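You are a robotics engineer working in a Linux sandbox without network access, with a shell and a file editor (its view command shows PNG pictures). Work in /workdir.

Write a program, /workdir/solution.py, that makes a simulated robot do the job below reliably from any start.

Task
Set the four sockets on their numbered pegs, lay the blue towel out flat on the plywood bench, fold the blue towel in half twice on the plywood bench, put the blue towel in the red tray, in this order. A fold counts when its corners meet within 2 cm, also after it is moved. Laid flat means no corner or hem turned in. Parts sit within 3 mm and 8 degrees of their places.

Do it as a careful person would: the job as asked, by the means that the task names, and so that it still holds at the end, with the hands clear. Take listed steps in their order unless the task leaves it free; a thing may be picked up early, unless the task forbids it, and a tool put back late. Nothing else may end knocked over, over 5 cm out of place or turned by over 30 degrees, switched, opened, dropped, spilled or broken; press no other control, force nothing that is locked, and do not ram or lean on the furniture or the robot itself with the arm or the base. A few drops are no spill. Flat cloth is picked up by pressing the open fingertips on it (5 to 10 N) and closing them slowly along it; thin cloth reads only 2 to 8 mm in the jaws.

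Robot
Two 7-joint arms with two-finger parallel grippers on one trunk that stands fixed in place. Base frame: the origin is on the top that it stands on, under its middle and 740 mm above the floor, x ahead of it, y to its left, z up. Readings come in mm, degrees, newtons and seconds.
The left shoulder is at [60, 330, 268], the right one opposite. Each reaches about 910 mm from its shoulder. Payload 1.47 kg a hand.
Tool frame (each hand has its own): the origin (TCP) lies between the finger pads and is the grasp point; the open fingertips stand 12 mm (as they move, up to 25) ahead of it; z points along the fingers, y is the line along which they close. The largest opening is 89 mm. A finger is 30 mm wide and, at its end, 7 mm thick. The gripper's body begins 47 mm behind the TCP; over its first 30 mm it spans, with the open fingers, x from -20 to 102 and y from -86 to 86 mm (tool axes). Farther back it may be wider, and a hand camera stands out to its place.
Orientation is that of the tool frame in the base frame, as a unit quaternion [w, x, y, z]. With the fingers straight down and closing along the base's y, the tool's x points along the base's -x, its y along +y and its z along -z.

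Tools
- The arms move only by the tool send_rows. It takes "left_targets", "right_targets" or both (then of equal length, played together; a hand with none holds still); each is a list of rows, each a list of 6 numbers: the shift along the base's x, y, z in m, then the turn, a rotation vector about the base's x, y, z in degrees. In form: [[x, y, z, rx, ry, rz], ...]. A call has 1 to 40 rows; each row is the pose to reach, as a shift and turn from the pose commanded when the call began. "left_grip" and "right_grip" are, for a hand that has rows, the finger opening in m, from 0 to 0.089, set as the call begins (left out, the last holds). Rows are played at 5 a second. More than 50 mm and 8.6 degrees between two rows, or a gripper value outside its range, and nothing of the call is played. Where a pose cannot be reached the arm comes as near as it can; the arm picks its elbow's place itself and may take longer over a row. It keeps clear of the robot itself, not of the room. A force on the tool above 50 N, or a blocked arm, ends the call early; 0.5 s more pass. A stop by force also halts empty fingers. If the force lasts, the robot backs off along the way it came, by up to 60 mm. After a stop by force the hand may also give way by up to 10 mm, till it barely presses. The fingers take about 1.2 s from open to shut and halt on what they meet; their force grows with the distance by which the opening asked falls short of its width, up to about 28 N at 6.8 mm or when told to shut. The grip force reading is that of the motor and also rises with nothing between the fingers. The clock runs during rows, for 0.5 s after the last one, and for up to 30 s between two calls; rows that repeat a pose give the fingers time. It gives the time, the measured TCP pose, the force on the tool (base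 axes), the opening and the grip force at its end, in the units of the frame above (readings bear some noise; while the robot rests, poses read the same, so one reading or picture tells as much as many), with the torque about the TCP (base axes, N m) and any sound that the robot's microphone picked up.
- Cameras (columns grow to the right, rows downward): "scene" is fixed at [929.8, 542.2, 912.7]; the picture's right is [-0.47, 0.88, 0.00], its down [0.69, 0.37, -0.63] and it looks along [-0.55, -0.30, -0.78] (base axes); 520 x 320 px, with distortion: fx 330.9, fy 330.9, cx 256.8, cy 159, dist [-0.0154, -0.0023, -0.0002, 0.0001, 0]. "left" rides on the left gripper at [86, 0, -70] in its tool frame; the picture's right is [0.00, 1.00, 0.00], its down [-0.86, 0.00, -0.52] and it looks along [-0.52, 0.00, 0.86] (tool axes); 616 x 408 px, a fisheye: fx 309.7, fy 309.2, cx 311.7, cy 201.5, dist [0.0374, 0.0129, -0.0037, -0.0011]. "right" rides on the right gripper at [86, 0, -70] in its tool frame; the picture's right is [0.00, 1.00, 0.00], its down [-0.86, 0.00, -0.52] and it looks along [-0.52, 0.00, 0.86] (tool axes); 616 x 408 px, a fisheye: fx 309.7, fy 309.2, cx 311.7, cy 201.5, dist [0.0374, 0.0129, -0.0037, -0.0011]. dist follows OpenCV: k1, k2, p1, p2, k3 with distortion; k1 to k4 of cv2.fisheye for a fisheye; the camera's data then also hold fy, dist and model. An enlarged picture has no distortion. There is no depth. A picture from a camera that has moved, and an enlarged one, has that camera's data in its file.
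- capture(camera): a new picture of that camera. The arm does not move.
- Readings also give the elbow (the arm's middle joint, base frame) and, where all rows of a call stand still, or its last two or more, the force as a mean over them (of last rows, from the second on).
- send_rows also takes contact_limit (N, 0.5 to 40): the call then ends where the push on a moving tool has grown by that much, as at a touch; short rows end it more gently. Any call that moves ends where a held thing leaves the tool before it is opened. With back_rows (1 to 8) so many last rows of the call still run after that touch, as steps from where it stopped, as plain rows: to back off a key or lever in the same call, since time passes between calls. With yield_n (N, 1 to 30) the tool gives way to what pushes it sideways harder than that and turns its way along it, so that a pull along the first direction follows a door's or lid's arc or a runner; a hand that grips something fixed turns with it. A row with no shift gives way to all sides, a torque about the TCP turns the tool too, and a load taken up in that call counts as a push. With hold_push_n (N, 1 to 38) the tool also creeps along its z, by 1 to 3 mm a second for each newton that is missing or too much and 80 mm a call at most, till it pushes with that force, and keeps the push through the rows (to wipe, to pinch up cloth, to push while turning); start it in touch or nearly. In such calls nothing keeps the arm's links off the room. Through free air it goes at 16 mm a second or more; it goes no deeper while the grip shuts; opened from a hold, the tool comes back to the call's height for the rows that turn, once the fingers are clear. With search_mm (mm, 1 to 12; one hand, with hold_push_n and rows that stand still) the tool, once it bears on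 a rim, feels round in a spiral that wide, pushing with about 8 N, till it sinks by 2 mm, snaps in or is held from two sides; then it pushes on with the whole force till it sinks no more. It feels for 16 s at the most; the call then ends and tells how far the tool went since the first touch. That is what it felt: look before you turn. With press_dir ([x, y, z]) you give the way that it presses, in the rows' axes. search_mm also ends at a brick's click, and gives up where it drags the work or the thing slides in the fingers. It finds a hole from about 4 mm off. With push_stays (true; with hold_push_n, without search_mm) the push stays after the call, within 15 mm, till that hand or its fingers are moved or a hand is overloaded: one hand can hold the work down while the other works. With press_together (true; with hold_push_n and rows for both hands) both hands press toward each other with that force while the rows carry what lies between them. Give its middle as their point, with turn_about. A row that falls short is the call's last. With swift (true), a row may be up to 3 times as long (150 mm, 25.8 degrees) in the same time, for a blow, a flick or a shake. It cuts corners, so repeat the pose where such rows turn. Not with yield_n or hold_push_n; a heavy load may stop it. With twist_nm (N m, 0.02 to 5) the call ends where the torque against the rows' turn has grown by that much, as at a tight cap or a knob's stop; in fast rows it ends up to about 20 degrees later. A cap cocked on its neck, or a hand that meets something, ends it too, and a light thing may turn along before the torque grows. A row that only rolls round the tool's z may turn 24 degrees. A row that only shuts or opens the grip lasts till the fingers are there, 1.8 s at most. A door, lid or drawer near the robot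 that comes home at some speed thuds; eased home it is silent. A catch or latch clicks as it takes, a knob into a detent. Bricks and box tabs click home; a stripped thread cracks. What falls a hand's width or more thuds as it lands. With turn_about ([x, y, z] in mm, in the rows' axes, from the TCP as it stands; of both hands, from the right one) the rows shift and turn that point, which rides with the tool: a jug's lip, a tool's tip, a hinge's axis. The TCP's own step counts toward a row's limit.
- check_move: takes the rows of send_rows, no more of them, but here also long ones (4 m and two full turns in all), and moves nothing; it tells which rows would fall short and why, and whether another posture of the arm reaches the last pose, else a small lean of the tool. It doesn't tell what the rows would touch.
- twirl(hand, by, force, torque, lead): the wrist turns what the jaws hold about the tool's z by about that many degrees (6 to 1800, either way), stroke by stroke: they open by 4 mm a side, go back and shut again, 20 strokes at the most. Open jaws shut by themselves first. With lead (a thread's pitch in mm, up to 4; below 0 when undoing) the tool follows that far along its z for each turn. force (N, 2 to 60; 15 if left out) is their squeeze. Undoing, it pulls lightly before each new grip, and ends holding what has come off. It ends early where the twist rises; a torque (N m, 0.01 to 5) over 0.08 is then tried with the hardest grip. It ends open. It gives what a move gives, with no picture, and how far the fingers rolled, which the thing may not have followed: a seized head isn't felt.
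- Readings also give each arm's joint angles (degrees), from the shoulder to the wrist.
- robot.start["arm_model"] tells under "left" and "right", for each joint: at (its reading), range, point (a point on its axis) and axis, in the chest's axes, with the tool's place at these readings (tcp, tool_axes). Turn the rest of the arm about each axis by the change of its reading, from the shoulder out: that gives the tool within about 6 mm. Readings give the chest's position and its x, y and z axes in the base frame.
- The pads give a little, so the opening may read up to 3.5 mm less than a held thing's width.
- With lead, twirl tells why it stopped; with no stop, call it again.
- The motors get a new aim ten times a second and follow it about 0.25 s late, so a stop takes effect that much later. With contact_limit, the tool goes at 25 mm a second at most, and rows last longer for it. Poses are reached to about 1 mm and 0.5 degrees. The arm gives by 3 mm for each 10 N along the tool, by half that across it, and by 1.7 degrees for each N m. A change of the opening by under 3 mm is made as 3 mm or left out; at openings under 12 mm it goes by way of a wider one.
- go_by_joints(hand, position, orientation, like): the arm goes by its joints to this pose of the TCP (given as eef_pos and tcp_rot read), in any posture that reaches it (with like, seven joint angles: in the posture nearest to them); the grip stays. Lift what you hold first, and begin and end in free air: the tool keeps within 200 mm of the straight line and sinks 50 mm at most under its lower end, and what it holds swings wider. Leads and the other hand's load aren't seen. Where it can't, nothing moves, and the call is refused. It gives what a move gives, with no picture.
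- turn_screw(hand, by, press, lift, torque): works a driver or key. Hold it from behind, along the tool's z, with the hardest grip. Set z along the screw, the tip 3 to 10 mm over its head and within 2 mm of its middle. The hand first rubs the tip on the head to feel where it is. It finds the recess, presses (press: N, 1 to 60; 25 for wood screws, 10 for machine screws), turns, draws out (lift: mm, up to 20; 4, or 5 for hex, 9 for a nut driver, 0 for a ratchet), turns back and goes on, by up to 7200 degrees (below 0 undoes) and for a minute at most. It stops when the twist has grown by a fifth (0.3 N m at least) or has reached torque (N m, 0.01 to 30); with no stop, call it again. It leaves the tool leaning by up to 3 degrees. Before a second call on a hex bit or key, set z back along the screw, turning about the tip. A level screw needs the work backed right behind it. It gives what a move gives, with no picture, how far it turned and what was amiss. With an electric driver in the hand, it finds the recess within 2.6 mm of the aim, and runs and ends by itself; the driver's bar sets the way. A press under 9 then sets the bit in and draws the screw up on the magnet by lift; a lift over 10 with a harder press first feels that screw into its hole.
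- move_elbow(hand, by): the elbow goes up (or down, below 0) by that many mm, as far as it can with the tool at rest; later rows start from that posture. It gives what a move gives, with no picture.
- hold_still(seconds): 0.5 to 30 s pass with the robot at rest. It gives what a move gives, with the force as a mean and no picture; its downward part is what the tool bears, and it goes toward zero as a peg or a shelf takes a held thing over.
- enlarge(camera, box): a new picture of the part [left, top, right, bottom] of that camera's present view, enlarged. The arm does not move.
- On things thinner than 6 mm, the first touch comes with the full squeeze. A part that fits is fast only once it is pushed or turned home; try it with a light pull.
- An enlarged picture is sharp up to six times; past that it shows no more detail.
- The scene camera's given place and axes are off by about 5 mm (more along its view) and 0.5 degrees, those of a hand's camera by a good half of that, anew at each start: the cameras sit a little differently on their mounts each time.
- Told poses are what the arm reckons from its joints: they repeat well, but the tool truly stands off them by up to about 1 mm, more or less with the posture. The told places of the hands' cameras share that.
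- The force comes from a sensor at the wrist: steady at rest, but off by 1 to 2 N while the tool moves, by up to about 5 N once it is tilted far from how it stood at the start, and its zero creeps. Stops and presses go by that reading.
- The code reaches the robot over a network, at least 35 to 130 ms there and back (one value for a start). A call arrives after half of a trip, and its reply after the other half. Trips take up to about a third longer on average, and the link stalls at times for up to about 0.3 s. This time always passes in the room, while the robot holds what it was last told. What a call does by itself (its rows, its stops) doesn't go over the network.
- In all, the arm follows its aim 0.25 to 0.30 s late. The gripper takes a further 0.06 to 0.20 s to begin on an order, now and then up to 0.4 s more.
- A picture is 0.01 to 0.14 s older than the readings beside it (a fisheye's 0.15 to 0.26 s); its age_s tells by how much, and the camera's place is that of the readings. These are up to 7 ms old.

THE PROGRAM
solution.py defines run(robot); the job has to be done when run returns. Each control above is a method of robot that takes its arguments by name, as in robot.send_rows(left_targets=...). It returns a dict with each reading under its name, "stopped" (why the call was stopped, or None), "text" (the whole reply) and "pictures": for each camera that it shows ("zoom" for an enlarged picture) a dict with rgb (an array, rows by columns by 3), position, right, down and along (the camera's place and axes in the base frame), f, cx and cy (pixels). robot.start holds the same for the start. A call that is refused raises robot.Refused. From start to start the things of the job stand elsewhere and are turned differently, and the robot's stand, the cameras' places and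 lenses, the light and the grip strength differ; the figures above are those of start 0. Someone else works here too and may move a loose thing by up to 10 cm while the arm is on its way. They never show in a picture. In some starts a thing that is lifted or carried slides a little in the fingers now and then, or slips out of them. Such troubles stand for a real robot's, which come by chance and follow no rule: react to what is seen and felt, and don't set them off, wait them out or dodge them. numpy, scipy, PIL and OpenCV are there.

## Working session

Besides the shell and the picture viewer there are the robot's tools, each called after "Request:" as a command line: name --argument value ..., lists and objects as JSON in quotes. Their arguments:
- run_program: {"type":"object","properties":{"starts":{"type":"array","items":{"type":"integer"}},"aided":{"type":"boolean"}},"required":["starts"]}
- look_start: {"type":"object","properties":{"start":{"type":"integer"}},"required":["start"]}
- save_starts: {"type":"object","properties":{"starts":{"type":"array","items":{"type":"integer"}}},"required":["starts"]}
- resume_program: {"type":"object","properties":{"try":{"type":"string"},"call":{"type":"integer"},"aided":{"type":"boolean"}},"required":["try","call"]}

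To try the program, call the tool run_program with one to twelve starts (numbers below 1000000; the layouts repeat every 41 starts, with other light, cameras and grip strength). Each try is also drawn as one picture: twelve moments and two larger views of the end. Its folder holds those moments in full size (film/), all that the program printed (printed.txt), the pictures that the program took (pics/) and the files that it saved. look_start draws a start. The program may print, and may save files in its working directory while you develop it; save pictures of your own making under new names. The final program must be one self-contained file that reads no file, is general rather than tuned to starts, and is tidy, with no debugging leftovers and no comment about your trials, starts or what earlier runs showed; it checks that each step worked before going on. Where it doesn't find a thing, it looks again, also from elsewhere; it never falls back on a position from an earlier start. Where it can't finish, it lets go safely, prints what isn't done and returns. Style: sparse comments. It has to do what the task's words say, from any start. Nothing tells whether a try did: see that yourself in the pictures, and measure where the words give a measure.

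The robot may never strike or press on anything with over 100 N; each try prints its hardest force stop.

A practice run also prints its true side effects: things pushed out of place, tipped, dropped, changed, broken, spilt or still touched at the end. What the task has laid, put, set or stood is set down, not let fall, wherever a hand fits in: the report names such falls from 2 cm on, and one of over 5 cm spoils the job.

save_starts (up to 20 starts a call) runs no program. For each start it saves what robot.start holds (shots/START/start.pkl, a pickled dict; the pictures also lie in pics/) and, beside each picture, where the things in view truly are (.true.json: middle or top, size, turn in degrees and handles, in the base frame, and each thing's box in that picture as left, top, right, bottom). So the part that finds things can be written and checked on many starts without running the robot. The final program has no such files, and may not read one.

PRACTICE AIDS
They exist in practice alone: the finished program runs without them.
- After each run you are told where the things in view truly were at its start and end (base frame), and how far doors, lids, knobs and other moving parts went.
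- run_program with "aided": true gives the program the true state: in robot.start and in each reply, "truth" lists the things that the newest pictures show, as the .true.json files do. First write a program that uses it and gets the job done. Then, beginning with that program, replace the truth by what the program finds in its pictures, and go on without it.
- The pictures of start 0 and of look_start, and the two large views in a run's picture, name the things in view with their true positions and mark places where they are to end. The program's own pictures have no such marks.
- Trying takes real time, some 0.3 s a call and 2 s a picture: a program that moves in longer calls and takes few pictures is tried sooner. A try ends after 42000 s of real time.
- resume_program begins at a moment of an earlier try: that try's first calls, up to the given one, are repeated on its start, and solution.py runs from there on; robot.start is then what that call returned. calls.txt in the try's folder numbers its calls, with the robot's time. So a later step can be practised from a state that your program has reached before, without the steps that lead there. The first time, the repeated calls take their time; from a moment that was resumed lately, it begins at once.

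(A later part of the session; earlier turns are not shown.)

```bash
cd /workdir && cat src/folder.py src/main.py
```

```text
class TowelFolder:
    def __init__(self, worker):
        self.worker, self.arms, self.eyes, self.bench = worker, worker.arms, worker.eyes, worker.bench
        self.hands = ClothHands(worker)
        self.fold_places, self.loose, self.led = [], None, np.zeros(2)
        self.spreads = self.strokes = self.lifts = 0

    def do_all(self):
        self.begin()
        hand, mishaps = None, 0
        for _ in range(30):
            try:
                if hand:
                    self.gather(hand)
                if self.advance(self.look()):
                    return
                hand, mishaps = None, 0
            except Trouble:
                hand, mishaps = self.hands.keep_one(), mishaps + 1
                if not hand or not self.hands.holding[hand].corner or mishaps % 3 == 0:
                    hand = self.hands.let_go()
                if mishaps > 8 or self.lifts and not self.fold_places:
                    break
        self.hands.let_go()
        raise Trouble("the towel is not " + ("laid out and folded" if self.loose is None else "in the tray"))

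    def advance(self, sheet):
        """Checks how the towel lies and takes the next step; a spoilt fold is undone. Tells whether all is done."""
        fault = sheet.faults().max()
        if self.loose is not None and not self.well_folded(sheet):
            self.loose = None
        if self.loose is not None:
            if self.tray.gap(sheet.line).max() < 0:
                return True
            self.stow(sheet)
        elif self.lifts < 2 and fault < min(1 + self.strokes / 4, 1.5):
            self.lifts += 1
            self.fold(sheet)
        elif self.strokes < 3 and 1 < fault < 3:
            self.strokes += 1
            self.hands.flatten(Spot.on_corner(sheet, sheet.tip_near(sheet.corners()[sheet.faults().argmax()], 30), 41, STROKE))
        elif self.spreads < 4 and self.long_hems(sheet):
            self.spread(sheet)
        else:
            self.gather(*self.hands.take(self.first_holds(sheet)))
        return False

    def well_folded(self, sheet):
        misfit = sheet.misfit(LONG / 2, SHORT / 2)
        if self.bench.lookup(self.bench.top, sheet.line).mean() < 0.85:
            return misfit < 26  # It droops over the bench's edge.
        return misfit < 11 and sheet.streak(max(sheet.corners(), key=self.loose.dot)) < 0.057

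    def begin(self):
        bench, pictures = self.bench, self.worker.survey(VIEWS)
        bench.draw(pictures)
        if not bench.tray.any():
            raise Trouble("the tray was not found")
        self.tray = Tray(pictures, bench.grid.xy(np.argwhere(bench.tray).mean(0)[::-1]))
        self.hands.map_room(self.tray)
        cells = np.argwhere(bench.cloth)[:, ::-1]
        self.near = bench.grid.xy(cells.mean(0)) if len(cells) else self.hands.centre
        self.axis = toward(90)
        self.plan_folds()

    def overhead(self, xy, z):
        arms, free, options = self.arms, [hand for hand in HANDS if hand not in self.hands.holding], []
        for hand, yaw, pitch in itertools.product(free, range(-180, 180, 15), (16, 30, 44)):
            back = 63 + (pitch - 16) * (z + 70) / 55
            p = pitched(xy - back * toward(yaw), z, arms.easy_yaw(hand, xy, yaw), pitch)
            cost = arms.strain(hand, p) + 6 * (toward(yaw) @ self.axis) ** 2 + dist(arms.aim[hand][:2], xy) / 400
            options.append((cost + (pitch - 16) / 3, hand, p))
        for afresh in (False, True):
            for _, hand, p in cheapest(options, 10):
                if other(hand) in free:
                    self.worker.park(other(hand))
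                if afresh or arms.astray(hand):
                    self.worker.park(hand)
                way = [arms.here(hand, z=max(arms.aim[hand][2], TRAVEL)), p]
                if arms.possible({hand: way}):
                    arms.move(hand, *way, grip=OPEN)
                    return self.eyes.look(hand)
        raise Trouble("there is no view of the towel")

    def look(self):
        pictures, xy = [], self.near
        for _ in range(4):
            pictures.append(self.overhead(xy, 400 if self.loose is None else 270))
            sheet = Sheet(self.bench, pictures, self.near)
            self.near, self.axis = sheet.middle, sheet.axis
            if not len(sheet.hidden):
                break
            xy = (sheet.middle + sheet.hidden[len(sheet.hidden) // 2]) / 2
        return sheet

    def lay(self, shape, drag, sides, onward, last=7):
        place = self.hands.lay(self.hands.lay_places(shape, drag, sides, onward, last))
        self.near, self.axis = place.end - np.mean([t for _, t in shape]) * place.n, toward(place.angle)
        return place.n

    def first_holds(self, sheet):
        """Well inside the outline, since a pinch at a tucked edge would crease it for good."""
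        hands, middle = self.hands, sheet.line.mean(0)
        radius = np.clip(250 * (sheet.area / LONG / SHORT - 0.3), 0, 130)
        places = [(max(0, 45 - sheet.depth(xy)) / 2 + abs(dist(xy, middle) - radius) / 10
                   + min(hands.awkward(hand, xy) for hand in HANDS) / 4 + hands.cramped(xy, 60), xy)
                  for xy in Grid(middle, 160, 16).points()[..., :2].reshape(-1, 2) if sheet.depth(xy) > 12]
        for (cost, xy), turn in itertools.product(cheapest(places, 12), (0, 45, -45, 90)):
            yield from hands.singles(HANDS, Spot.anywhere(xy, heading(sheet.axis) + turn), cost + abs(turn) / 90)

    def hold_diagonal(self, hand):
        """From one hold to two opposite corners. Names the hand that caught the second, which is never wound up."""
        hands, opening = self.hands, OPEN
        for _ in range(4):
            hands.catch(hand, opening)
            length = hands.level(hand)
            if hands.holding[hand].corner:
                if length > 465:
                    self.arms.follow(hands.abreast([(hands.spot, 90, length + 3, 316)], hands.turns()))
                    return other(hand)
                opening = 44  # The towel hangs doubled; narrow jaws take one corner of a pair.
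            hands.release([hand])
            hand = other(hand)
        hands.let_go()
        raise Trouble("no two corners were found")

    def gather(self, hand):
        """Lays the towel down doubled along a diagonal, and opens it by the long hem of the upper half."""
        hands = self.hands
        self.loose, self.spreads = None, 0

        def onward(place):
            return hands.awkward(other(hand), place(-110 * self.worker.side(hand), 110))

        for _ in range(6):
            hand = self.hold_diagonal(hand)
            half = hands.line()[2] / 2 + 25
            hem = self.take_peak(other(hand), self.lay([(half, -15), (120, 220), (-120, 220), (-half, -15)], 50, (1, -1), onward))
            if hem:
                return self.lay_open(hem, True)
        raise Trouble("no corner lies open")

    def take_peak(self, hand, n):
        """This hand lets go and takes the far end of the other's long hem, if that lies open."""
        hands, middle = self.hands, self.hands.line()[0]
        kept = tips_of(self.arms.aim[other(hand)])[:2]
        hands.release([hand])
        guess = middle + 110 * unit(middle - kept) - 150 * n
        picture = self.overhead(guess + 30 * n, 260)
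        sheet = Sheet(self.bench, [picture], guess, half=300, step=1.0)
        hems = [hem for hem in sheet.hems(10, 48) if 320 < dist(hem.tip.xy, kept) < 470
                and (middle - hem.tip.xy) @ n > 70 and hem.tip.inward @ n > 0.4]
        hem = max(hems, key=lambda hem: hem.along @ unit(kept - middle), default=None)
        if hem is None or sheet.covered(hem, picture):
            return None
        hands.take(hands.singles([hand], Spot.on_corner(sheet, hem.tip)))
        return hem

    def long_hems(self, sheet):
        """Cost, hem and two holds for each long hem with a sound corner. A hold keeps well off a doubled corner."""
        hems, options = sheet.hems(13, 56), []
        for hem in hems if sheet.area > 0.5 * LONG * SHORT else ():
            twin = next((h for h in hems if h.along @ hem.along < -0.95 and dist(h.tip.xy, hem.place(LONG - 5, 0)) < 30), None)
            if twin:
                cost = (hem.tip.flaw + twin.tip.flaw + abs(dist(hem.tip.xy, twin.tip.xy) - LONG)) / 3
                options.append((cost, hem, Spot.on_corner(sheet, hem.tip), Spot.on_corner(sheet, twin.tip)))
            elif hem.tip.flaw < 10 and 330 < hem.free < 475 and not self.spreads:
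                far = Spot.on_hem(sheet, hem, min(LONG - 100, hem.free - 50))
                options.append((hem.tip.flaw / 3 + 60 + (LONG - hem.free) / 40, hem, Spot.on_corner(sheet, hem.tip), far))
        return options

    def spread(self, sheet):
        """Lays the towel out from near the two ends of a long hem, best not the one that led last time."""
        hands, ways = self.hands, self.long_hems(sheet)
        self.spreads += 1
        grips = hands.take((cost + more / 2 - 7 * hem.inside @ self.led, grips) for cost, hem, a, b in ways
                           for spots in ((a, b), (b, a)) for more, grips in hands.pairings(*spots))
        hem, far = next((hem, far) for _, hem, _, far in ways if any(far is spot for _, spot in grips.values()))
        self.lay_open(hem, far.corner)

    def lay_open(self, hem, neatly):
        """The held hem leads, so that it is not turned over."""
        hands = self.hands
        side = -np.sign(across(toward(hands.line()[1])) @ hem.inside)
        hands.hoist(310, 440)

        def onward(place):
            return hands.awkward_pair(place(0, -25), place(0, 250)) + hands.awkward_pair(place(190, 235), place(-190, 235)) / 4

        self.led = self.lay([(225, -35), (225, 262), (-225, 262), (-225, -35)], 70, [side], onward, 26 if neatly else 7)
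        self.strokes = self.lifts = 0
        if neatly:
            hands.unpinch(self.led)
        else:
            hands.release(HANDS)

    def overhangs(self, ends, inward, step):
        """Cost and landing for the places along this side of the bench where both folds can be made."""
        arms, hands, edges = self.arms, self.hands, np.linspace(*ends, int(dist(*ends) / step))
        for edge, skew, keeper in itertools.product(edges, (20, -20, 25, -25, 33, -33, 45, -45), HANDS):
            place, hand = Overhang(edge, inward, skew, keeper), other(keeper)
            if abs(place.angle - 90) > 115 or arms.radius(hand, place.near) > 720:
                continue
            hems = np.linspace(place.near, place.far, 7)
            cost = hands.hemmed_in(np.linspace(hems - 90 * place.n, hems + LONG / 2 * place.n, 7), 45).max()
            if cost < 18:
                cost += abs(skew) / 10 + (max(0, abs(place.angle - 90) - 60) / 20) ** 2
                for h, xy in zip((keeper, keeper, hand), place.holds + place.holds[1:]):
                    cost += hands.toil(h, hands.aloft(h, xy, 8, arms.easy_yaw(h, xy, place.angle, 180)))
                middle, angle, span, z = place.stations(SHORT - 38)[0]
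                if cost < math.inf and max(arms.radius(h, middle + self.worker.side(h) * span / 2 * toward(angle)) for h in HANDS) < 880:
                    yield cost + min((more + hands.worst(hand, [bite.way[1], over[2], over[-1]])
                                      for more, bite, over in place.taking(arms)), default=math.inf), place

    def find_edge(self, edge, inward):
        """A close view of the bench's edge corrects this point on it."""
        picture = self.overhead(edge + 70 * inward, 300)
        line = at(edge, 0) + np.outer(np.arange(-120, 121, 4), at(across(inward), 0))
        points = line + np.arange(-30, 31)[:, None, None] * at(inward, 0)
        wood = picture.sample(points, woody(picture).astype(np.float32)).mean(1)
        return edge + (ndimage.gaussian_filter1d(wood, 2, order=1).argmax() - 30) * inward

    def sides(self):
        """The ends of each side of the bench, and its inward direction."""
        corners = self.bench.corners
        return [(ends, unit(corners.mean(0) - ends.mean(0))) for ends in np.stack([corners, np.roll(corners, -1, 0)], 1)]

    def plan_folds(self):
        for step in (30, 8):
            for _, place in cheapest((option for side in self.sides() for option in self.overhangs(*side, step)), 1):
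                ends = self.find_edge(place.edge, place.inward) + np.outer((-60, 60), across(place.inward))
                self.fold_places = cheapest(self.overhangs(ends, place.inward, 8), 50)
            if self.fold_places:
                return

    def twist(self, place, turns):
        """The cost to the last joints of folding there, if the hands are turned so against the line between them."""
        keeper, yaws = place.keeper, {hand: place.angle + turns[hand] for hand in HANDS}
        return sum((abs(yaw - self.arms.azimuth(hand, xy)) / 100) ** 6 for hand, yaw, xy in (
            (keeper, yaws[keeper], place.holds[0]), (keeper, yaws[keeper] - 180 * place.sense, place.holds[1]),
            (other(keeper), yaws[other(keeper)], place.holds[1])))

    def fold_spots(self, sheet, sides):
        """The ends of the line midway between the short hems. In a sheared towel it is turned part way to square."""
        shares = np.linspace(0.2, 0.8, 9)
        hems = [[sheet.nearest((1 - s) * a + s * b) for s in shares] for a, b in zip(sides[0], sides[1][::-1])]
        run, middle = np.polyfit(shares - 0.5, np.mean(hems, 0), 1)
        along = unit(np.mean(hems[0], 0) - np.mean(hems[1], 0))
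        run -= 0.45 * (run @ along) * along
        return [Spot.on_side(sheet, ends, middle - sense * run / 2, sense * unit(run)) for ends, sense in zip(sides, (1, -1))]

    def fold(self, sheet):
        """Lifts the towel by the line across its middle, lays the two halves down together and folds that across."""
        @functools.cache
        def onward(*turns):
            return min((cost + self.twist(place, dict(zip(HANDS, turns))) for cost, place in self.fold_places), default=math.inf)

        hands, options = self.hands, []
        for sides in itertools.permutations(sheet.corners().reshape(2, 2, 2)):
            left, right = self.fold_spots(sheet, sides)
            options += [(cost + onward(*(round(p[3] - 90 - wrap(right.inward - 90)) for p, _ in grips.values())), grips)
                        for cost, grips in hands.pairings(left, right)]
        hands.take(options)
        hands.hoist(LONG / 2 + 23, SHORT - 20)
        place = hands.lay((cost + self.twist(place, hands.turns()), place) for cost, place in self.fold_places)
        place.holds = [tips_of(self.arms.aim[hand])[:2] for hand in (place.keeper, other(place.keeper))]
        self.near, self.axis = (place.end + place.far) / 2, place.out
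        hands.release([other(place.keeper)], -40 * place.out)
        self.find_pairs(place)
        hands.turn_over(place)
        self.axis, self.loose = place.n, unit(place.far - place.end)

    def find_pairs(self, place):
        """Where the doubled towel's corners really are; the jutting ones droop."""
        picture = self.overhead(place.near - 80 * place.out + 30 * place.n, 260)
        near, far = (max(Sheet(self.bench, [picture], self.near, z, 330, 1.0).line, key=lambda xy: xy @ (way - place.n))
                     for z, way in ((-20, place.out), (2, -place.out)))
        near = near + np.clip((place.near - near) @ place.inward, -35, 35) * place.inward
        if dist(near, place.near) > 25 or dist(far, place.far) > 25:
            raise Trouble("the first fold does not lie true")
        place.near, place.far = near, far - 2 * place.n

    def find_tray(self):
        tray = Tray([self.overhead(self.tray.middle, 380)], self.tray.middle)
        if tray.sure and max(dist(tray.middle, self.tray.middle), 2 * abs(wrap(tray.yaw - self.tray.yaw, 180))) > 10:
            self.tray = tray
            self.hands.map_room(tray)

    def bites(self, packet, edge, inward):
        """Cost, hand and bite for each way to take the corners of a packet that juts out here."""
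        arms, hands = self.arms, self.hands
        run = min(packet.axes, key=lambda way: abs(way @ inward))
        for hand, slant, lean, camera in itertools.product(HANDS, (13, 20, 35), (62, 50), (90, -90)):
            cost = hands.awkward(hand, self.tray.middle)
            if cost < 20 and arms.radius(hand, edge) < 720:
                fingers = toward(slant) @ [run, inward]
                bite = Bite(packet.corner + (42 - slant / 3) * run + (JUT - 19) * inward, edge, inward, 80,
                            arms.easy_yaw(hand, edge, heading(fingers) + camera), lean * fingers)
                if bite.short < 9:
                    yield cost + hands.worst(hand, bite.way[1:3]) + (62 - lean) / 4 + max(0, bite.short) / 2, hand, bite

    def brinks(self, packet):
        """Cost, place on the bench's edge, middle and turn for the ways to slide the packet out over it."""
        place = self.fold_places[0][1]
        for way, along in itertools.product(packet.axes, range(-600, 601, 25)):
            edge, turn = place.edge + along * across(place.inward), wrap(heading(place.inward) - heading(way))
            middle = edge - JUT * place.inward + turned(packet.middle - packet.corner, turn)
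            stages = [packet.moved(packet.middle + s * (middle - packet.middle), s * turn) for s in np.linspace(0.1, 1, 10)]
            cost = self.hands.hemmed_in(np.array([stage.cover() for stage in stages]), 40).max() + self.hands.cramped(middle, 30)
            if cost < 10:
                cost += min((more for more, *_ in self.bites(stages[-1], edge, place.inward)), default=math.inf)
                yield cost + abs(turn) / 40 + dist(middle, packet.middle) / 300, edge, middle, turn

    def stow(self, sheet):
        """Slides the packet till it juts out over the bench's edge; from there it is carried by all its four corners."""
        hands, inward = self.hands, self.fold_places[0][1].inward
        frame = sheet.frame(LONG / 2, SHORT / 2)
        k = np.argmax(frame @ self.loose)
        packet = Packet(frame.mean(0), unit(frame[3 - k] - frame[k]), unit(frame[k ^ 1] - frame[k]))
        near = sheet.line[np.linalg.norm(sheet.line - packet.corner, axis=1) < 45]
        packet = packet.moved(packet.middle + ((near - packet.corner) @ packet.axes.T).min(0) @ packet.axes, 0)
        self.find_tray()
        for _, edge, middle, turn in cheapest(self.brinks(packet), 1):
            brink = self.find_edge(edge, inward)
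            goal = packet.moved(middle + brink - edge, turn)
            spot = Spot(packet.middle, heading(packet.axes[1]), 0, lambda seen: packet.middle + sheet.slide(seen, *frame), PUSH)
            hands.slide(spot, goal.middle, turn)
            self.expect(goal)
            return self.carry(goal, brink, inward)
        raise Trouble("there is no room to take the towel up")

    def expect(self, packet):
        self.near, self.axis, self.loose = packet.middle, packet.axes[1], -packet.way(DIAGONAL)

    def carry(self, packet, edge, inward):
        arms, hands, options = self.arms, self.hands, []
        for cost, hand, bite in cheapest(self.bites(packet, edge, inward), 8):
            ways = cheapest(hands.carryings(hand, packet, bite, self.tray))
            options += [(cost + more / 3, hand, bite, up, ways) for more, _, up, _ in ways[:1]]
        for (_, hand, bite, up, ways), afresh in itertools.product(cheapest(options), (False, True)):
            self.worker.park(other(hand))
            if afresh or arms.astray(hand):
                self.worker.park(hand)
            if arms.possible({hand: bite.way + up}):
                hands.bite(hand, bite, 4)
                arms.move(hand, *up, speed=150)
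                return self.put_in(hand, ways)
        raise Trouble("the corners are out of reach")

    def put_in(self, hand, ways):
        arms, hands = self.arms, self.hands
        for _, goal, _, down in ways:
            arms.lift_elbow(hand)
            over = hands.way_round(hand, down[0])
            if arms.possible({hand: over + down}) and not arms.attempt({hand: over}, speed=150) and arms.possible({hand: down}):
                hands.check_hold()
                self.expect(goal)
                arms.move(hand, *down, speed=110)
                return hands.slip_out(hand)
        raise Trouble("the tray is out of reach")
def run(robot):
    worker = Worker(robot)
    steps = [("setting the sockets on their pegs", SocketSetter(worker).set_all),
             ("laying out, folding and stowing the towel", TowelFolder(worker).do_all)]
    try:
        while steps:
            steps[0][1]()
            del steps[0]
    except Trouble as trouble:
        print(f"Not done: {'; '.join(name for name, _ in steps)} ({trouble}).")
    for hand in HANDS:
        with contextlib.suppress(Trouble):
            worker.park(hand)
```

```bash
cd /workdir && sed -n 310,390p src/towel.py && cat src/cloth.py
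```

```text
        arms, layered = self.arms, any(self.holding[hand].opening == PLUCK for hand in poses)
        for opening, press in zip((PINCH, PINCH + 8), (3, 7) if layered else (7, 10)):
            if not poses:
                break
            for hand, p in poses.items():
                arms.move(hand, raised(p, 16), grip=opening)
                self.touch(hand, p)
            for width, rows in ((opening, 3), (6, 2)):
                arms.grip(list(poses), width, rows=rows, hold_push_n=press, press_dir=[0, 0, -1])
            # Under the full press the jaws may leave out their last step with its squeeze.
            arms.send({hand: [raised(arms.aim[hand], 1.8)] for hand in poses}, {hand: 0 for hand in poses})
            poses = {hand: p for hand, p in poses.items() if arms.width(hand) < HELD}

    def flatten(self, spot):
        """The inner finger pins the cloth while the outer one draws out a ridge that lies between them."""
        arms, inward = self.arms, toward(spot.inward)
        (hand, (p, _)), = self.reach(self.singles(HANDS, spot, stroke=24)).items()
        tips = tips_of(shifted(p, spot.update(self.glance(hand)) - spot.xy))

        def stance(opening, z):
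            return on_lower_tip(tips[:2] + (STROKE / 2 - opening) * inward, tips[2] + z, opening, p[3], p[4:] + 0.1 * inward)

        arms.move(hand, stance(STROKE, 18))
        self.touch(hand, stance(STROKE, 0))
        z = arms.aim[hand][2] - stance(STROKE, 2)[2]
        for opening in (STROKE, 63, 71, 78, 85):
            arms.send({hand: [stance(opening, z)]}, {hand: opening})
        arms.attempt({hand: [shifted(arms.aim[hand], -8 * inward)]})
        arms.withdraw(hand, 80)

    def slide(self, spot, goal, turn):
        """Presses the open fingertips on the packet, whose layers then move as one."""
        def way(p):
            return [pose(turned(p[:2] - spot.xy, s * turn) + spot.xy + s * (goal - spot.xy), p[2], p[3] + s * turn,
                         turned(p[4:], s * turn)) for s in (0.25, 0.5, 0.75, 1)]

        arms = self.arms
        (hand, (p, _)), = self.reach((cost + self.worst(hand, way(p)), {hand: (p, spot)})
                                     for hand in HANDS for cost, p in self.pinches(hand, spot)).items()
        by = spot.update(self.glance(hand)) - spot.xy
        p, spot.xy = raised(shifted(p, by), fingertip(PUSH) - 24), spot.xy + by
        arms.move(hand, raised(p, 22))
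        self.touch(hand, p)
        arms.attempt({hand: way(arms.aim[hand])}, speed=70, hold_push_n=4, press_dir=[0, 0, -1])
        arms.withdraw(hand, 80)

    def line(self):
        """Middle, heading and length of the line from the right fingertips to the left."""
        a, b = (tips_of(self.arms.aim[hand])[:2] for hand in HANDS)
        return (a + b) / 2, 90 + wrap(heading(a - b) - 90), dist(a, b)

    def abreast(self, stations, turns):
        """Way points of both hands; a station is a line's middle, heading, length and height."""
        return {hand: [self.aloft(hand, middle + self.worker.side(hand) * span / 2 * toward(angle), z, angle + turns[hand])
                       for middle, angle, span, z in stations] for hand in HANDS}

    def turns(self):
        return {hand: self.arms.aim[hand][3] - self.line()[1] for hand in HANDS}

    def hoist(self, z, longest):
        """Lifts what both hands hold and pulls it taut."""
        arms, turns = self.arms, self.turns()
        middle, angle, span = self.line()
        for share in (0, 0.3, 0.6, 1):
            stations = [(middle + share * u ** 2 * (self.centre - middle), angle, span - 4, u * z) for u in (1 / 3, 2 / 3, 1)]
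            taut = self.abreast([(stations[-1][0], angle, longest, z)], turns)
            ways = self.abreast(stations, turns)
            if arms.possible({hand: ways[hand] + taut[hand] for hand in HANDS}):
                break
        else:
            raise Trouble("the towel cannot be lifted there")
        arms.follow(ways, speed=130)
        self.tauten(longest)

    def tauten(self, longest):
        arms, (middle, angle, _) = self.arms, self.line()
        taut = self.abreast([(middle, angle, longest, tips_of(arms.aim["left"])[2])], self.turns())

        def tension():
            return (arms.force("right") - arms.force("left"))[:2] @ toward(angle) / 2

LONG, SHORT = 450.0, 292.0
TRAY = np.array([310.0, 240.0])


class Tip:
    """A corner of an outline, from the stretch of outline round it."""

    def __init__(self, line, index):
        self.xy = line[index]
        self.ways = [line.take(index + sense * np.arange(240), 0, mode="wrap") for sense in (1, -1)]
        arms = [way[4:31] for way in self.ways]
        self.sides = [unit(arm[-8:].mean(0) - arm[:8].mean(0)) for arm in arms]
        self.inward = unit(self.sides[0] + self.sides[1])
        self.angle = (heading(self.sides[1]) - heading(self.sides[0])) % 360
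        self.flaw = abs(self.angle - 90) / 4 + max(
            np.abs((arm - self.xy) @ across(side)).max() for arm, side in zip(arms, self.sides))


class Hem:
    """One side of a square corner, as far as it is seen to run straight."""

    def __init__(self, tip, side):
        self.tip, self.way = tip, tip.ways[side]
        k = 25
        while k < 228 and unit(self.way[k + 10] - self.way[k]) @ unit(self.way[k] - tip.xy) > 0.87:
            k += 1
        self.along, self.free = unit(self.way[k] - tip.xy), dist(self.way[k + 3], tip.xy)
        self.inside = across(self.along) * (1 - 2 * side)

    def place(self, along, inside):
        return self.tip.xy + along * self.along + inside * self.inside

    def shadow(self, picture):
        """How plainly a dark line runs on where the hem leaves the outline, as it does over a lower layer."""
        along, inside = np.meshgrid(self.free + np.arange(6, 90, 1.5), np.arange(-13, 14), indexing="ij")
        points = np.dstack([self.place(along[..., None], inside[..., None]), np.full(along.shape, 3)])
        light = ndimage.gaussian_filter(np.log(picture.sample(points, picture.light.sum(2)) + 1), (3, 1.3))
        cloth = ndimage.minimum_filter(picture.sample(points, clothy(picture).astype(np.uint8)), 5)
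        dip = np.clip((light[:, :-14] + light[:, 14:]) / 2 - light[:, 7:-7], -0.06, 0.06)
        return (dip * cloth[:, :-14] * cloth[:, 14:]).mean(0).max()

    def spot(self, along):
        """Just inside the hem, this far from the corner."""
        return self.way[np.argmin(abs((self.way[:int(self.free / 2) + 8] - self.tip.xy) @ self.along - along))] + 16 * self.inside


class Sheet:
    """The towel's outline as seen from above, counter-clockwise in steps of 2 mm."""

    def __init__(self, bench, pictures, near, z=2.0, half=480, step=2.0):
        grid = Grid(near, half, step)
        points = grid.points(z)
        blue, best = np.zeros(grid.shape, np.float32), np.zeros(grid.shape)
        for picture in pictures:
            cloth = clothy(picture)
            clear = (cloth | woody(picture) | dyed(picture, 0)).astype(np.uint8)
            clear = cv2.morphologyEx(clear, cv2.MORPH_CLOSE, np.ones((7, 7)))
            clear[:235 if picture.model == "fisheye" else None] = 1
            weight = (picture.sample(points, clear.astype(np.float32)) > 0.99) / np.linalg.norm(points - picture.pos, axis=2)
            blue = np.where(weight > best, picture.sample(points, cloth.astype(np.float32)), blue)
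            best = np.maximum(best, weight)
        mask = (blue > 0.5) & ~bench.lookup(bench.wall, points)
        mask = cv2.morphologyEx(mask.astype(np.uint8), cv2.MORPH_CLOSE, np.ones((3, 3)))
        contours = cv2.findContours(mask, cv2.RETR_EXTERNAL, cv2.CHAIN_APPROX_NONE)[0]
        contours = [c for c in contours if cv2.contourArea(c) * step ** 2 > 1200 and bench.lookup(bench.top, grid.xy(c)).any()]
        if not contours:
            raise Trouble("the towel is not in sight")
        contour = max(contours, key=cv2.contourArea)[::-1, 0]
        self.picture, self.grid, self.unseen = pictures[-1], grid, ndimage.binary_dilation(best == 0, np.ones((5, 5)), border_value=1)
        self.hidden = grid.xy(contour[self.unseen[contour[:, 1], contour[:, 0]]])
        line = ndimage.gaussian_filter1d(grid.xy(contour), 1.0, axis=0, mode="wrap")
        line = np.r_[line, line[:1]]
        run = np.r_[0, np.cumsum(np.linalg.norm(np.diff(line, axis=0), axis=1))]
        self.line = np.column_stack([np.interp(np.arange(0, run[-1], 2), run, v) for v in line.T])
        self.polygon = self.line.astype(np.float32)
        self.area = cv2.contourArea(self.polygon)
        box = cv2.boxPoints(cv2.minAreaRect(self.polygon)).astype(float)
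        self.box = box if dist(box[0], box[1]) > dist(box[1], box[2]) else np.roll(box, 1, 0)
        self.middle, self.axis = box.mean(0), unit(self.box[1] - self.box[0])

        a, b = (np.roll(self.line, k, 0) - self.line for k in (-14, 14))
        angles = (np.arctan2(b[:, 1], b[:, 0]) - np.arctan2(a[:, 1], a[:, 0])) % (2 * math.pi)
        sharp = (angles == ndimage.minimum_filter1d(angles, 21, mode="wrap")) & (angles < 2.45)
        self.tips = [Tip(self.line, i) for i in np.flatnonzero(sharp)]

    def depth(self, xy):
        """How far inside the outline a point lies."""
        return cv2.pointPolygonTest(self.polygon, (float(xy[0]), float(xy[1])), True)

    def nearest(self, xy):
        return self.line[np.argmin(np.linalg.norm(self.line - xy, axis=1))]

    def tip_near(self, xy, within):
        tip = min(self.tips, key=lambda t: dist(t.xy, xy), default=None)
        if tip is None or dist(tip.xy, xy) > within:
            raise Trouble("the towel does not lie as expected")
        return tip

    def slide(self, seen, *places):
        """By how much the outline round these places lies elsewhere in a later view."""
        near = (spatial.distance.cdist(self.line, places).min(1) < 70) & ~seen.grid.lookup(seen.unseen, self.line)
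        if near.sum() < 10:
            raise Trouble("the towel does not lie as expected")
        points, tree = self.line[near], spatial.cKDTree(seen.line)
        shift = np.zeros(2)
        for _ in range(40):
            gaps, nearest = tree.query(points + shift)
            shift += np.average(seen.line[nearest] - points - shift, 0, 1 / (8 + gaps))
        if np.median(gaps) > 4 or np.linalg.norm(shift) > 30:
            raise Trouble("the towel does not lie as expected")
        return shift

    def hems(self, flaw, free):
        """Those that run from sound, plainly seen corners."""
        tips = [tip for tip in self.tips if tip.flaw < flaw and all(dist(tip.xy, xy) > 10 for xy in self.hidden)]
        return [hem for hem in (Hem(tip, side) for tip in tips for side in (0, 1)) if hem.free > free]

    def covered(self, hem, picture):
        """Whether another hem crosses over this one."""
        return any(dist(h.place(h.free, 0), hem.place(hem.free, 0)) < 30 and h.shadow(picture) > max(0.012, hem.shadow(picture))
                   for h in self.hems(25, 25))

    def corners(self):
        """The points of the outline that reach farthest into the corners of its box."""
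        ways = [unit(unit(c - self.box[i - 1]) + unit(c - self.box[i - 3])) for i, c in enumerate(self.box)]
        return np.array([self.line[np.argmax(self.line @ way)] for way in ways])

    def frame(self, length, width):
        """The corners of the rectangle of this size that fits best, minding stray corners little."""
        seen, weights = self.corners() @ [1, 1j], np.ones(4)
        ideal = (np.array([-1, 1, 1, -1]) * length + 1j * np.array([-1, -1, 1, 1]) * width) / 2
        for _ in range(20):
            shape = ideal - np.average(ideal, weights=weights)
            turn = (weights * seen * shape.conj()).sum()
            fit = np.average(seen, weights=weights) + shape * turn / abs(turn)
            weights = 1 / (abs(fit - seen) + 4)
        return np.column_stack([fit.real, fit.imag])

    def misfit(self, length, width):
        """By how much the outline departs from a rectangle of this size."""
        frame = self.frame(length, width)
        local = (self.line - frame.mean(0)) @ np.array([unit(frame[1] - frame[0]), unit(frame[3] - frame[0])]).T
        rim = (abs(local) - [length / 2, width / 2]).max(1)
        return float(max(np.linalg.norm(frame - self.corners(), axis=1).max(), abs(rim).max()))

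    def streak(self, xy):
        """How dark the darkest streak round this place is; ridges and stray hems show so."""
        points = np.array([p for p in Grid(xy, 100, 3).points(4).reshape(-1, 3) if dist(p[:2], xy) < 100 and self.depth(p) > 10])
        light = np.log1p(self.picture.sample(points[None], cv2.GaussianBlur(self.picture.light.sum(2), (0, 0), 2)))[0]
        return np.percentile(points @ np.linalg.lstsq(points, light, rcond=None)[0] - light, 97)

    def faults(self):
        """For each corner of the open towel, how far it is from lying flat: up to 1 passes."""
        corners = self.corners()
        short = [LONG - 8, SHORT - 6] * 2 - np.linalg.norm(np.roll(corners, -1, 0) - corners, axis=1)
        rim = np.abs([cv2.pointPolygonTest(np.float32(corners), xy.tolist(), True) for xy in self.line])
        gaps = spatial.distance.cdist(corners, self.line)
        flaws = np.array([Tip(self.line, i).flaw for i in gaps.argmin(1)])
        dents = [rim[gaps.argmin(0) == k].max(initial=0) for k in range(4)]
        return np.max([np.maximum(short, np.roll(short, 1)), dents, 1.2 * flaws], 0) / 13 + flaws / 100


class Sight:
    """The line of sight to a hanging corner, and the slopes of its two edges."""

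    def __init__(self, picture, mask, tip):
        self.eye, self.ray = picture.pos, unit(tip - picture.pos)
        self.right = at(unit(across(self.ray)), 0)
        self.up = np.cross(self.ray, self.right)
        angles = np.radians(np.arange(-80, 81, 2))
        ring = tip + 22 * (np.outer(np.sin(angles), self.right) + np.outer(np.cos(angles), self.up))
        covered = angles[picture.sample(ring[None], mask)[0] > 0]
        self.slopes = covered[[0, -1]] if len(covered) else np.zeros(2)

    def short(self, tip):
        """Seen edge on, a corner ends too soon."""
        return (self.eye - tip) @ self.up

    def misfit(self, tip):
        short = self.short(tip)
        return [(self.eye - tip) @ self.right / (2 + max(0, short) / 3), short / (9 if short > 0 else 1.5)]


def low_points(picture, near):
    """The lowest points of the towel that hangs near this place, seen from a little below."""
    blue = cv2.GaussianBlur(picture.tint @ np.float32([-1, 1]), (0, 0), 1)
    dark = -np.log((cv2.GaussianBlur(picture.light[..., 0], (0, 0), 0.7) + 3) / 100)
    likely = (blue + 0.4 * dark > 0.65) & (blue > 0.6)
    likely[240:, abs(np.arange(picture.w) - picture.c[0]) > 95] = False
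    core = ndimage.binary_opening(likely & (blue > 0.8), np.ones((3, 3)))
    mask = ndimage.binary_dilation(core, iterations=60, mask=likely).astype(np.uint8)
    upright = Grid((0, picture.pos[2] + 135), (180, 130), 1).points()
    points = at(near, 0) + upright[..., :1] * at(across(unit(picture.pos[:2] - near)), 0) + upright[..., 1:2] * UP
    labels = ndimage.label(picture.sample(points, mask))[0]
    body = labels == 1 + np.argmax(np.bincount(labels.ravel(), minlength=2)[1:])
    if body.sum() < 500 or body[0].any():
        return []
    bottom = np.where(body.any(0), body.argmax(0), 999)
    lows, count = ndimage.label((bottom == ndimage.minimum_filter1d(bottom, 31)) & (bottom < bottom.min() + 35))
    columns = [int(np.median(np.flatnonzero(lows == k + 1))) for k in range(count)]
    return [Sight(picture, mask, points[bottom[u], u]) for u in sorted(columns, key=lambda u: bottom[u])[:3]]


class Tail:
    """The square corner that best explains some sights: its tip, a point just inside it and the heading of its plane."""

    def __init__(self, views, near):
        def fit(sights):
            def misfit(tip):
                return np.r_[np.ravel([s.misfit(tip) for s in sights]), (tip[:2] - near[:2]) / 80]

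            return optimize.least_squares(misfit, near, loss="soft_l1"), sights

        found, sights = min(map(fit, itertools.product(*views)), key=lambda f: f[0].cost + f[0].x[2] / 15)
        self.tip, self.doubt = found.x, found.cost
        tilts = range(-40, 41, 8)
        guesses = np.array(list(itertools.product(range(0, 180, 5), tilts, tilts, (29, 37, 45))))
        turns, half = Rotation.from_euler("ZXY", guesses[:, :3], degrees=True), np.radians(guesses[:, 3])
        hems = np.array([turns.apply(np.c_[side * np.sin(half), 0 * half, np.cos(half)]) for side in (1, -1)])
        cost = (((guesses[:, 1:] - [0, 0, 45]) / [15, 15, 8]) ** 2).sum(1)
        for s in sights:
            slopes = np.sort(np.arctan2(hems @ s.right, hems @ s.up), axis=0).T
            errors = slopes - (s.slopes if s.short(self.tip) < 6 else slopes.mean(1, keepdims=True))
            cost += 3 * np.log1p((errors / 0.2) ** 2).sum(1)
        best = np.argmin(cost)
        self.plane, self.hold = guesses[best, 0], self.tip + 19 * unit(hems[:, best].sum(0))
        self.guess, self.cost = guesses[best], cost[best]


class Tray:
    """The rectangle that best parts red from plywood."""

    def __init__(self, pictures, near):
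        grid = Grid(near, 360, 3)
        red = sum(p.sample(grid.points(24), dyed(p, 0).astype(np.float32) - woody(p)) for p in pictures)
        offsets = Grid((0, 0), 225, 3).points()[..., :2]
        best = -math.inf
        for yaw in range(0, 180, 2):
            self.middle, self.yaw = np.zeros(2), yaw
            gap = self.gap(offsets)
            score = cv2.filter2D(red, -1, -np.sign(gap) * np.where(abs(gap) < 20, 1, 0.2 * (gap < 0)))
            if score.max() > best:
                best, found = score.max(), (grid.xy(np.unravel_index(score.argmax(), score.shape)[::-1]), yaw)
        self.middle, self.yaw = found
        self.sure = best > 1500

    def gap(self, xy):
        """How far outside the rim these points lie."""
        e = toward(self.yaw)
        return (abs((xy - self.middle) @ np.array([e, across(e)]).T) - TRAY / 2).max(-1)
```

```bash
cd /workdir && cat tmp/mid.py tmp/shear.py tmp/lev.py; cat t.sh mk.sh; cat exp/e30.py exp/e63.py exp/e78.py exp/full.py exp/e42.py; cat src/dbg2.py; nproc
```

```text
import re,glob,ast,numpy as np,sys
np.set_printoptions(suppress=True)
for d in sorted(sum((glob.glob(f'/workdir/runs/{a}*') for a in sys.argv[1:]),[])):
    L=open(d+'/log.txt').read().split('\n'); last=None; P={}; diag='?'; infold=False
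    for i,l in enumerate(L):
        if ' T [' in l:
            C=np.array(ast.literal_eval(re.search(r'\[\[.*\]\]',l).group(0)))
            if l.startswith(' T ['): last=C
            if 'PEEK' in l and not infold: diag='02' if np.linalg.norm(C[0]-C[2])>np.linalg.norm(C[1]-C[3]) else '13'
        if 'STEP' in l: infold='fold' in l
        if 'STEP spread' in l: diag+='s'
        m=re.search(r"\{'left': 0, 'right': 0\}  (.) t [\d.]+ \[([^\]]*)\].* w ([\d.]+)",l)
        if m: P[m.group(1)]=np.array(m.group(2).split(),float)[:2],m.group(3)
        m=re.search(r"contact_limit': 4\} (.) t [\d.]+ \[([^\]]*)\]",l)
        if m: P[m.group(1)+'0']=np.array(m.group(2).split(),float)[:2]
        if 'HANG' in l and infold:
            s=''
            for h in 'lr':
                p,w=P[h]; a,b=min(((0,1),(3,2)),key=lambda k:np.linalg.norm((last[k[0],:2]+last[k[1],:2])/2-p)); e=(last[b]-last[a])[:2]; n=np.linalg.norm(e); e=e/n
                mid=(last[a,:2]+last[b,:2])/2
                s+=f" | {h} {a}{b} len {n:.0f} off {(P[h+'0']-mid)@e:5.1f} {(p-mid)@e:5.1f} w {w} dz {C[b,2]-C[a,2]:3d}"
            A=(last[1]-last[0]+last[2]-last[3])[:2]/2; B=(last[3]-last[0]+last[2]-last[1])[:2]/2
            print(d[14:].ljust(12),diag.ljust(5),f"{A@B/np.linalg.norm(B):4.0f}",s)
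import re,glob,ast,numpy as np,sys
for d in sorted(sum((glob.glob(f'/workdir/runs/{a}*') for a in sys.argv[1:]),[])):
    try: L=open(d+'/log.txt').read().split('\n')
    except: continue
    last=None
    for i,l in enumerate(L):
        if l.startswith(' T ['): last=np.array(ast.literal_eval(re.search(r'\[\[.*\]\]',l).group(0)))[:,:2]
        if 'STEP fold' in l and last is not None:
            C=last; a=(C[1]-C[0]+C[2]-C[3])/2; b=(C[3]-C[0]+C[2]-C[1])/2
            print('\n',d[14:],'flat',round(a@b/np.linalg.norm(b)),end=' ')
        if 'tauten' in l: ta=l.split('->')[1]
        if 'HANG' in l or 'find_pairs T' in l:
            C=np.array(ast.literal_eval(re.search(r'\[\[.*\]\]',l).group(0)))
            if np.linalg.norm(C[0]-C[1])<120:
                b=(C[3]-C[0]+C[2]-C[1])/2; b=b/np.linalg.norm(b)
                print(l.split()[0][:4], [round((C[1]-C[0])@b), round((C[2]-C[3])@b)],ta if 'HANG' in l else '',end=' ')
        if 'REL' in l: print(re.sub(r'\(out.*farUp','',l.strip()).replace('.0','').replace(', ',','),end=' ')
import re,glob,ast,numpy as np,sys
out=[]
for d in sorted(sum((glob.glob(f'/workdir/runs/{a}*') for a in sys.argv[1:]),[])):
    L=open(d+'/log.txt').read().split('\n'); hist=[]; infold=False
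    for i,l in enumerate(L):
        if 'STEP' in l: infold='fold' in l
        if '] level' in l: lev=float(l.split('->')[1])
        if ' T [' in l:
            C=np.array(ast.literal_eval(re.search(r'\[\[.*\]\]',l).group(0))); a,b=np.linalg.norm(C[0]-C[2]),np.linalg.norm(C[1]-C[3])
            if 'PEEK' in l and not infold: hist.append(f"{'+' if a>b else '-'}{lev:.0f}/{max(a,b):.0f}")
            if l.startswith(' T [') and float(l.split(']]')[1].split()[0])>0.94: hist.append(f"[{a:.0f} {b:.0f}]")
    print(d[14:].replace('start',''),*hist[:9])
#!/bin/bash
cd /workdir; ./b.sh src/cloth.py src/towel.py src/folder.py src/dbg.py src/dbg2.py "$@"
cd /workdir/tmp && python3 -c "import sys; sys.path.insert(0, '/workdir'); import solution" && echo built
#!/bin/bash
# usage: mk.sh file...  (concatenate into solution.py)
cd /workdir
: > solution.py
for f in "$@"; do cat $f >> solution.py; printf '\n\n' >> solution.py; done
python3 -m py_compile solution.py
def _step(cls, *names):
    for name in names:
        def w(f, name=name):
            def g(self, *a, **k):
                log(f"[{self.arms.now['t']} #{_n[0]}] STEP {name}")
                try:
                    return f(self, *a, **k)
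                except Trouble as e:
                    log(f"[{self.arms.now['t']} #{_n[0]}] TROUBLE in {name}: {e}"); raise
            return g
        setattr(cls, name, w(cls.__dict__[name]))
_step(TowelFolder, "gather", "take_peak", "spread", "fold", "stow"); _step(ClothHands, "catch", "unpinch", "flatten")
def _watch(cls, *names):
    for name in names:
        def w(f, name=name):
            def g(self, *a, **k):
                try:
                    return f(self, *a, **k)
                except Trouble as e:
                    log(f"[{self.arms.now['t']} #{_n[0]}] TROUBLE in {name}: {e}"); raise
            return g
        setattr(cls, name, w(cls.__dict__[name]))
_watch(TowelFolder, "look"); _watch(ClothHands, "take"); _watch(SocketSetter, "step")
_look3 = TowelFolder.look
def _look4(self):
    if self.arms.now["t"] > TMAX: raise SystemError("late")
    return _look3(self)
TowelFolder.look = _look4
TMAX = 9999
_ho = ClothHands.hoist
def _ho2(self, *a, **k):
    r = _ho(self, *a, **k); A = self.arms; snap(A, (*self.line()[0], a[0] / 2), 280); gaps(A, "   HANG"); return r
ClothHands.hoist = _ho2
def _after(cls, name, z=30, half=260):
    f = cls.__dict__[name]
    def g(self, *a, **k):
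        try:
            return f(self, *a, **k)
        finally:
            A = self.arms; snap(A, (*corners(A).mean(0)[:2], z) if truth(A, "towel") else (380, 0, z), half); gaps(A, "   " + name)
    setattr(cls, name, g)
_after(ClothHands, "turn_over"); _after(TowelFolder, "find_pairs")
_fp = TowelFolder.find_pairs
def _fp2(self, place):
    log("   pairs planned", place.near, place.far); _fp(self, place); log("   pairs found", place.near, place.far)
TowelFolder.find_pairs = _fp2
trace(TowelFolder, "find_edge"); _after(ClothHands, "bite"); _after(TowelFolder, "carry")
_g0 = gaps
_P = []
def gaps(A, tag=""):
    _g0(A, tag)
    if truth(A, "towel"):
        C = corners(A)[:, :2]; c = np.array(truth(A, "towel")[0]["centre"][:2])
        if dist(C[0], C[2]) < 70 and _P:
            s = _P[0].sense; n = toward(heading(c - C.mean(0)) + s * 33); out = -s * across(n)
            log("   REL (out,n) nearUp nearLow farLow farUp", ((C[_P[1]] - C.mean(0)) @ np.array([out, n]).T).round().astype(int).tolist(), "MAX", round(spatial.distance.pdist(corners(A)).max()))
_fp3 = TowelFolder.find_pairs
def _fp4(self, place):
    _fp3(self, place); C = corners(self.arms); far = sorted(np.argsort(C[:, :2] @ place.out)[:2], key=lambda i: C[i, 2]); order = [3 - far[1], 3 - far[0], far[0], far[1]]
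    _P[:] = [place, order]; B = np.array([place.out, place.n]).T
    log("   REL once near", ((C[order[:2], :2] - place.near) @ B).round().tolist(), "far", ((C[order[2:], :2] - place.far) @ B).round().tolist())
TowelFolder.find_pairs = _fp4
_rel = ClothHands.release
def _rel2(self, hands, *a):
    if a:
        A = self.arms; snap(A, tips_of(A.aim[hands[0]]), 150); gaps(A, "   prerelease")
    return _rel(self, hands, *a)
ClothHands.release = _rel2
_so = ClothHands.slip_out
def _so2(self, hand):
    A = self.arms; snap(A, tips_of(A.aim[hand]), 220); gaps(A, "   preslip"); return _so(self, hand)
ClothHands.slip_out = _so2
trace(Sheet, "streak"); trace(TowelFolder, "well_folded", args=False)
_fs = TowelFolder.fold_spots
def _fs2(self, sheet, sides):
    r = _fs(self, sheet, sides); log("   SPOTS", r[0].xy, r[1].xy); return r
TowelFolder.fold_spots = _fs2
TMAX = 880
def run(robot):
    W = Worker(robot)
    try:
        SocketSetter(W).set_all()
        log(f"[{W.arms.now['t']} #{_n[0]}] STEP sockets done")
        TowelFolder(W).do_all()
        log("STEP DONE")
    except (Trouble, SystemError) as e:
        log("TROUBLE end", e); print("TROUBLE", e)
    log("END", W.arms.now["t"])
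def run(robot):
    F = start_towel(robot); A = F.arms
    F.gather = F.spread = F.first_holds = None
    with contextlib.suppress(TypeError, Trouble):
        for k in range(4):
            if F.advance(F.look()): break
def gaps(A, tag=""):
    if not truth(A, "towel"): return
    C = corners(A); log(tag, "T", C.astype(int).tolist(), truth(A, "towel")[0]["lies_open"], truth(A, "towel")[0]["top_z"], "01,23,03,12,02,13:", [round(dist(C[i], C[j])) for i, j in ((0, 1), (2, 3), (0, 3), (1, 2), (0, 2), (1, 3))])
_f0 = _fmt
def _fmt(v):
    if isinstance(v, Tip): return f"Tip({v.xy.round()} a{v.angle:.0f} f{v.flaw:.0f})"
    if isinstance(v, Sheet): return f"Sheet(area {v.area / 1314:.1f} box {dist(*v.box[:2]):.0f}x{dist(*v.box[1:3]):.0f} hid {len(v.hidden)} {' '.join(_fmt(t)[3:] for t in v.tips)})"
    if isinstance(v, Hem): return f"Hem({v.tip.xy.round()} {heading(v.along):.0f} free {v.free:.0f})"
    if isinstance(v, Overhang): return f"Over({v.keeper} skew {v.skew} edge {v.edge.round()} near {v.near.round()} far {v.far.round()})"
    if isinstance(v, Landing): return f"Land({v.end.round()} {v.angle} n {v.n.round(1)})"
    if isinstance(v, Tray): return f"Tray({v.middle.round()} {v.yaw} {v.sure})"
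    return _f0(v)
_look = TowelFolder.look
def _look2(self):
    s = _look(self); log(f"[{self.arms.now['t']} #{_n[0]}] LOOK", _fmt(s), "misfit", [round(s.misfit(*d)) for d in ((450, 292), (292, 225), (225, 146))], "faults", s.faults().round(1)); gaps(self.arms); return s
TowelFolder.look = _look2
_tray = Tray.__init__
def _tray2(self, *a):
    _tray(self, *a); log("TRAY", _fmt(self), [(t["top"], t["yaw"]) for t in truth(_A[0], "tray") if "top" in t])
Tray.__init__ = _tray2
SNAP = [True]
def _snapper(cls, name, z=80):
    f = cls.__dict__[name]
    def g(self, *a, **k):
        r = f(self, *a, **k)
        if SNAP[0]: snap(self.arms, (*self.centre, z), 380)
        return r
    setattr(cls, name, g)
trace(ClothHands, "lay", "take", "hoist", args=False); trace(Arms, "unwind")
_ov = TowelFolder.overhead
def _ov2(self, xy, z):
    r = _ov(self, xy, z)
    if z == 260: log(f"[{self.arms.now['t']} #{_n[0]} cpu0] peek"); gaps(self.arms, "   PEEK")
    return r
TowelFolder.overhead = _ov2
import os
def start_towel(robot, plan=True):
    W = Worker(robot); B = W.bench; F = TowelFolder(W)
    for h in HANDS: W.arms.withdraw(h, 120)
    W.arms.note(robot.capture(camera="scene"))
    b = [t for t in W.arms.now["truth"] if "bench" in t["name"]][0]; e = toward(b["yaw"])
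    cam = robot.capture(camera="scene")["pictures"]["scene"]["position"]
    name = "/workdir/tmp/state_%d_%d_%d.pkl" % tuple(cam)
    B.rail = Rail(np.array(b["top"][:2]) - 402 * e - 140 * across(e), b["yaw"] + 90)
    B.sockets = {k: Socket(k, at(B.rail.peg(k), 12)) for k in range(4)}
    if os.path.exists(name):
        bench, eyes, lens, tray = pickle.load(open(name, "rb"))
        B.__dict__.update(bench); W.eyes.error, W.eyes.wood = eyes; W.eyes.lens = {h: Picture(d) for h, d in lens.items()}
        F.tray = Tray.__new__(Tray); F.tray.__dict__.update(tray); F.hands.map_room(F.tray)
        C = corners(W.arms)[:, :2]; F.near, F.axis = C.mean(0), toward(90)
        if plan: F.plan_folds()
        return F
    F.begin()
    pickle.dump(({k: v for k, v in B.__dict__.items() if isinstance(v, np.ndarray)}, (W.eyes.error, W.eyes.wood), {h: p.data for h, p in W.eyes.lens.items()}, F.tray.__dict__), open(name, "wb"))
    return F
def raw(A, hand, half=45, point=None):
    rot = A.rot(hand); q = rot.inv().apply((tips_of(A.aim[hand]) if point is None else point) - A.pos(hand)) - CAMERA_AT
    c = CAMERA_AXES @ q; r = math.hypot(*c[:2]); uv = c[:2] / r * math.atan2(r, c[2]) * 312 + [310, 202]; k = min(200, max(52, half * 310 / np.linalg.norm(q)))
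    uv = np.clip(uv, k, [616 - k, 408 - k])
    if A.moving: A.wait(0.5)
    A.note(A.robot.enlarge(camera=hand, box=[int(v) for v in (uv[0] - k, uv[1] - k, uv[0] + k, uv[1] + k)]))
def quick(robot):
    W = Worker(robot); H = ClothHands(W); return W.arms, H
2
```

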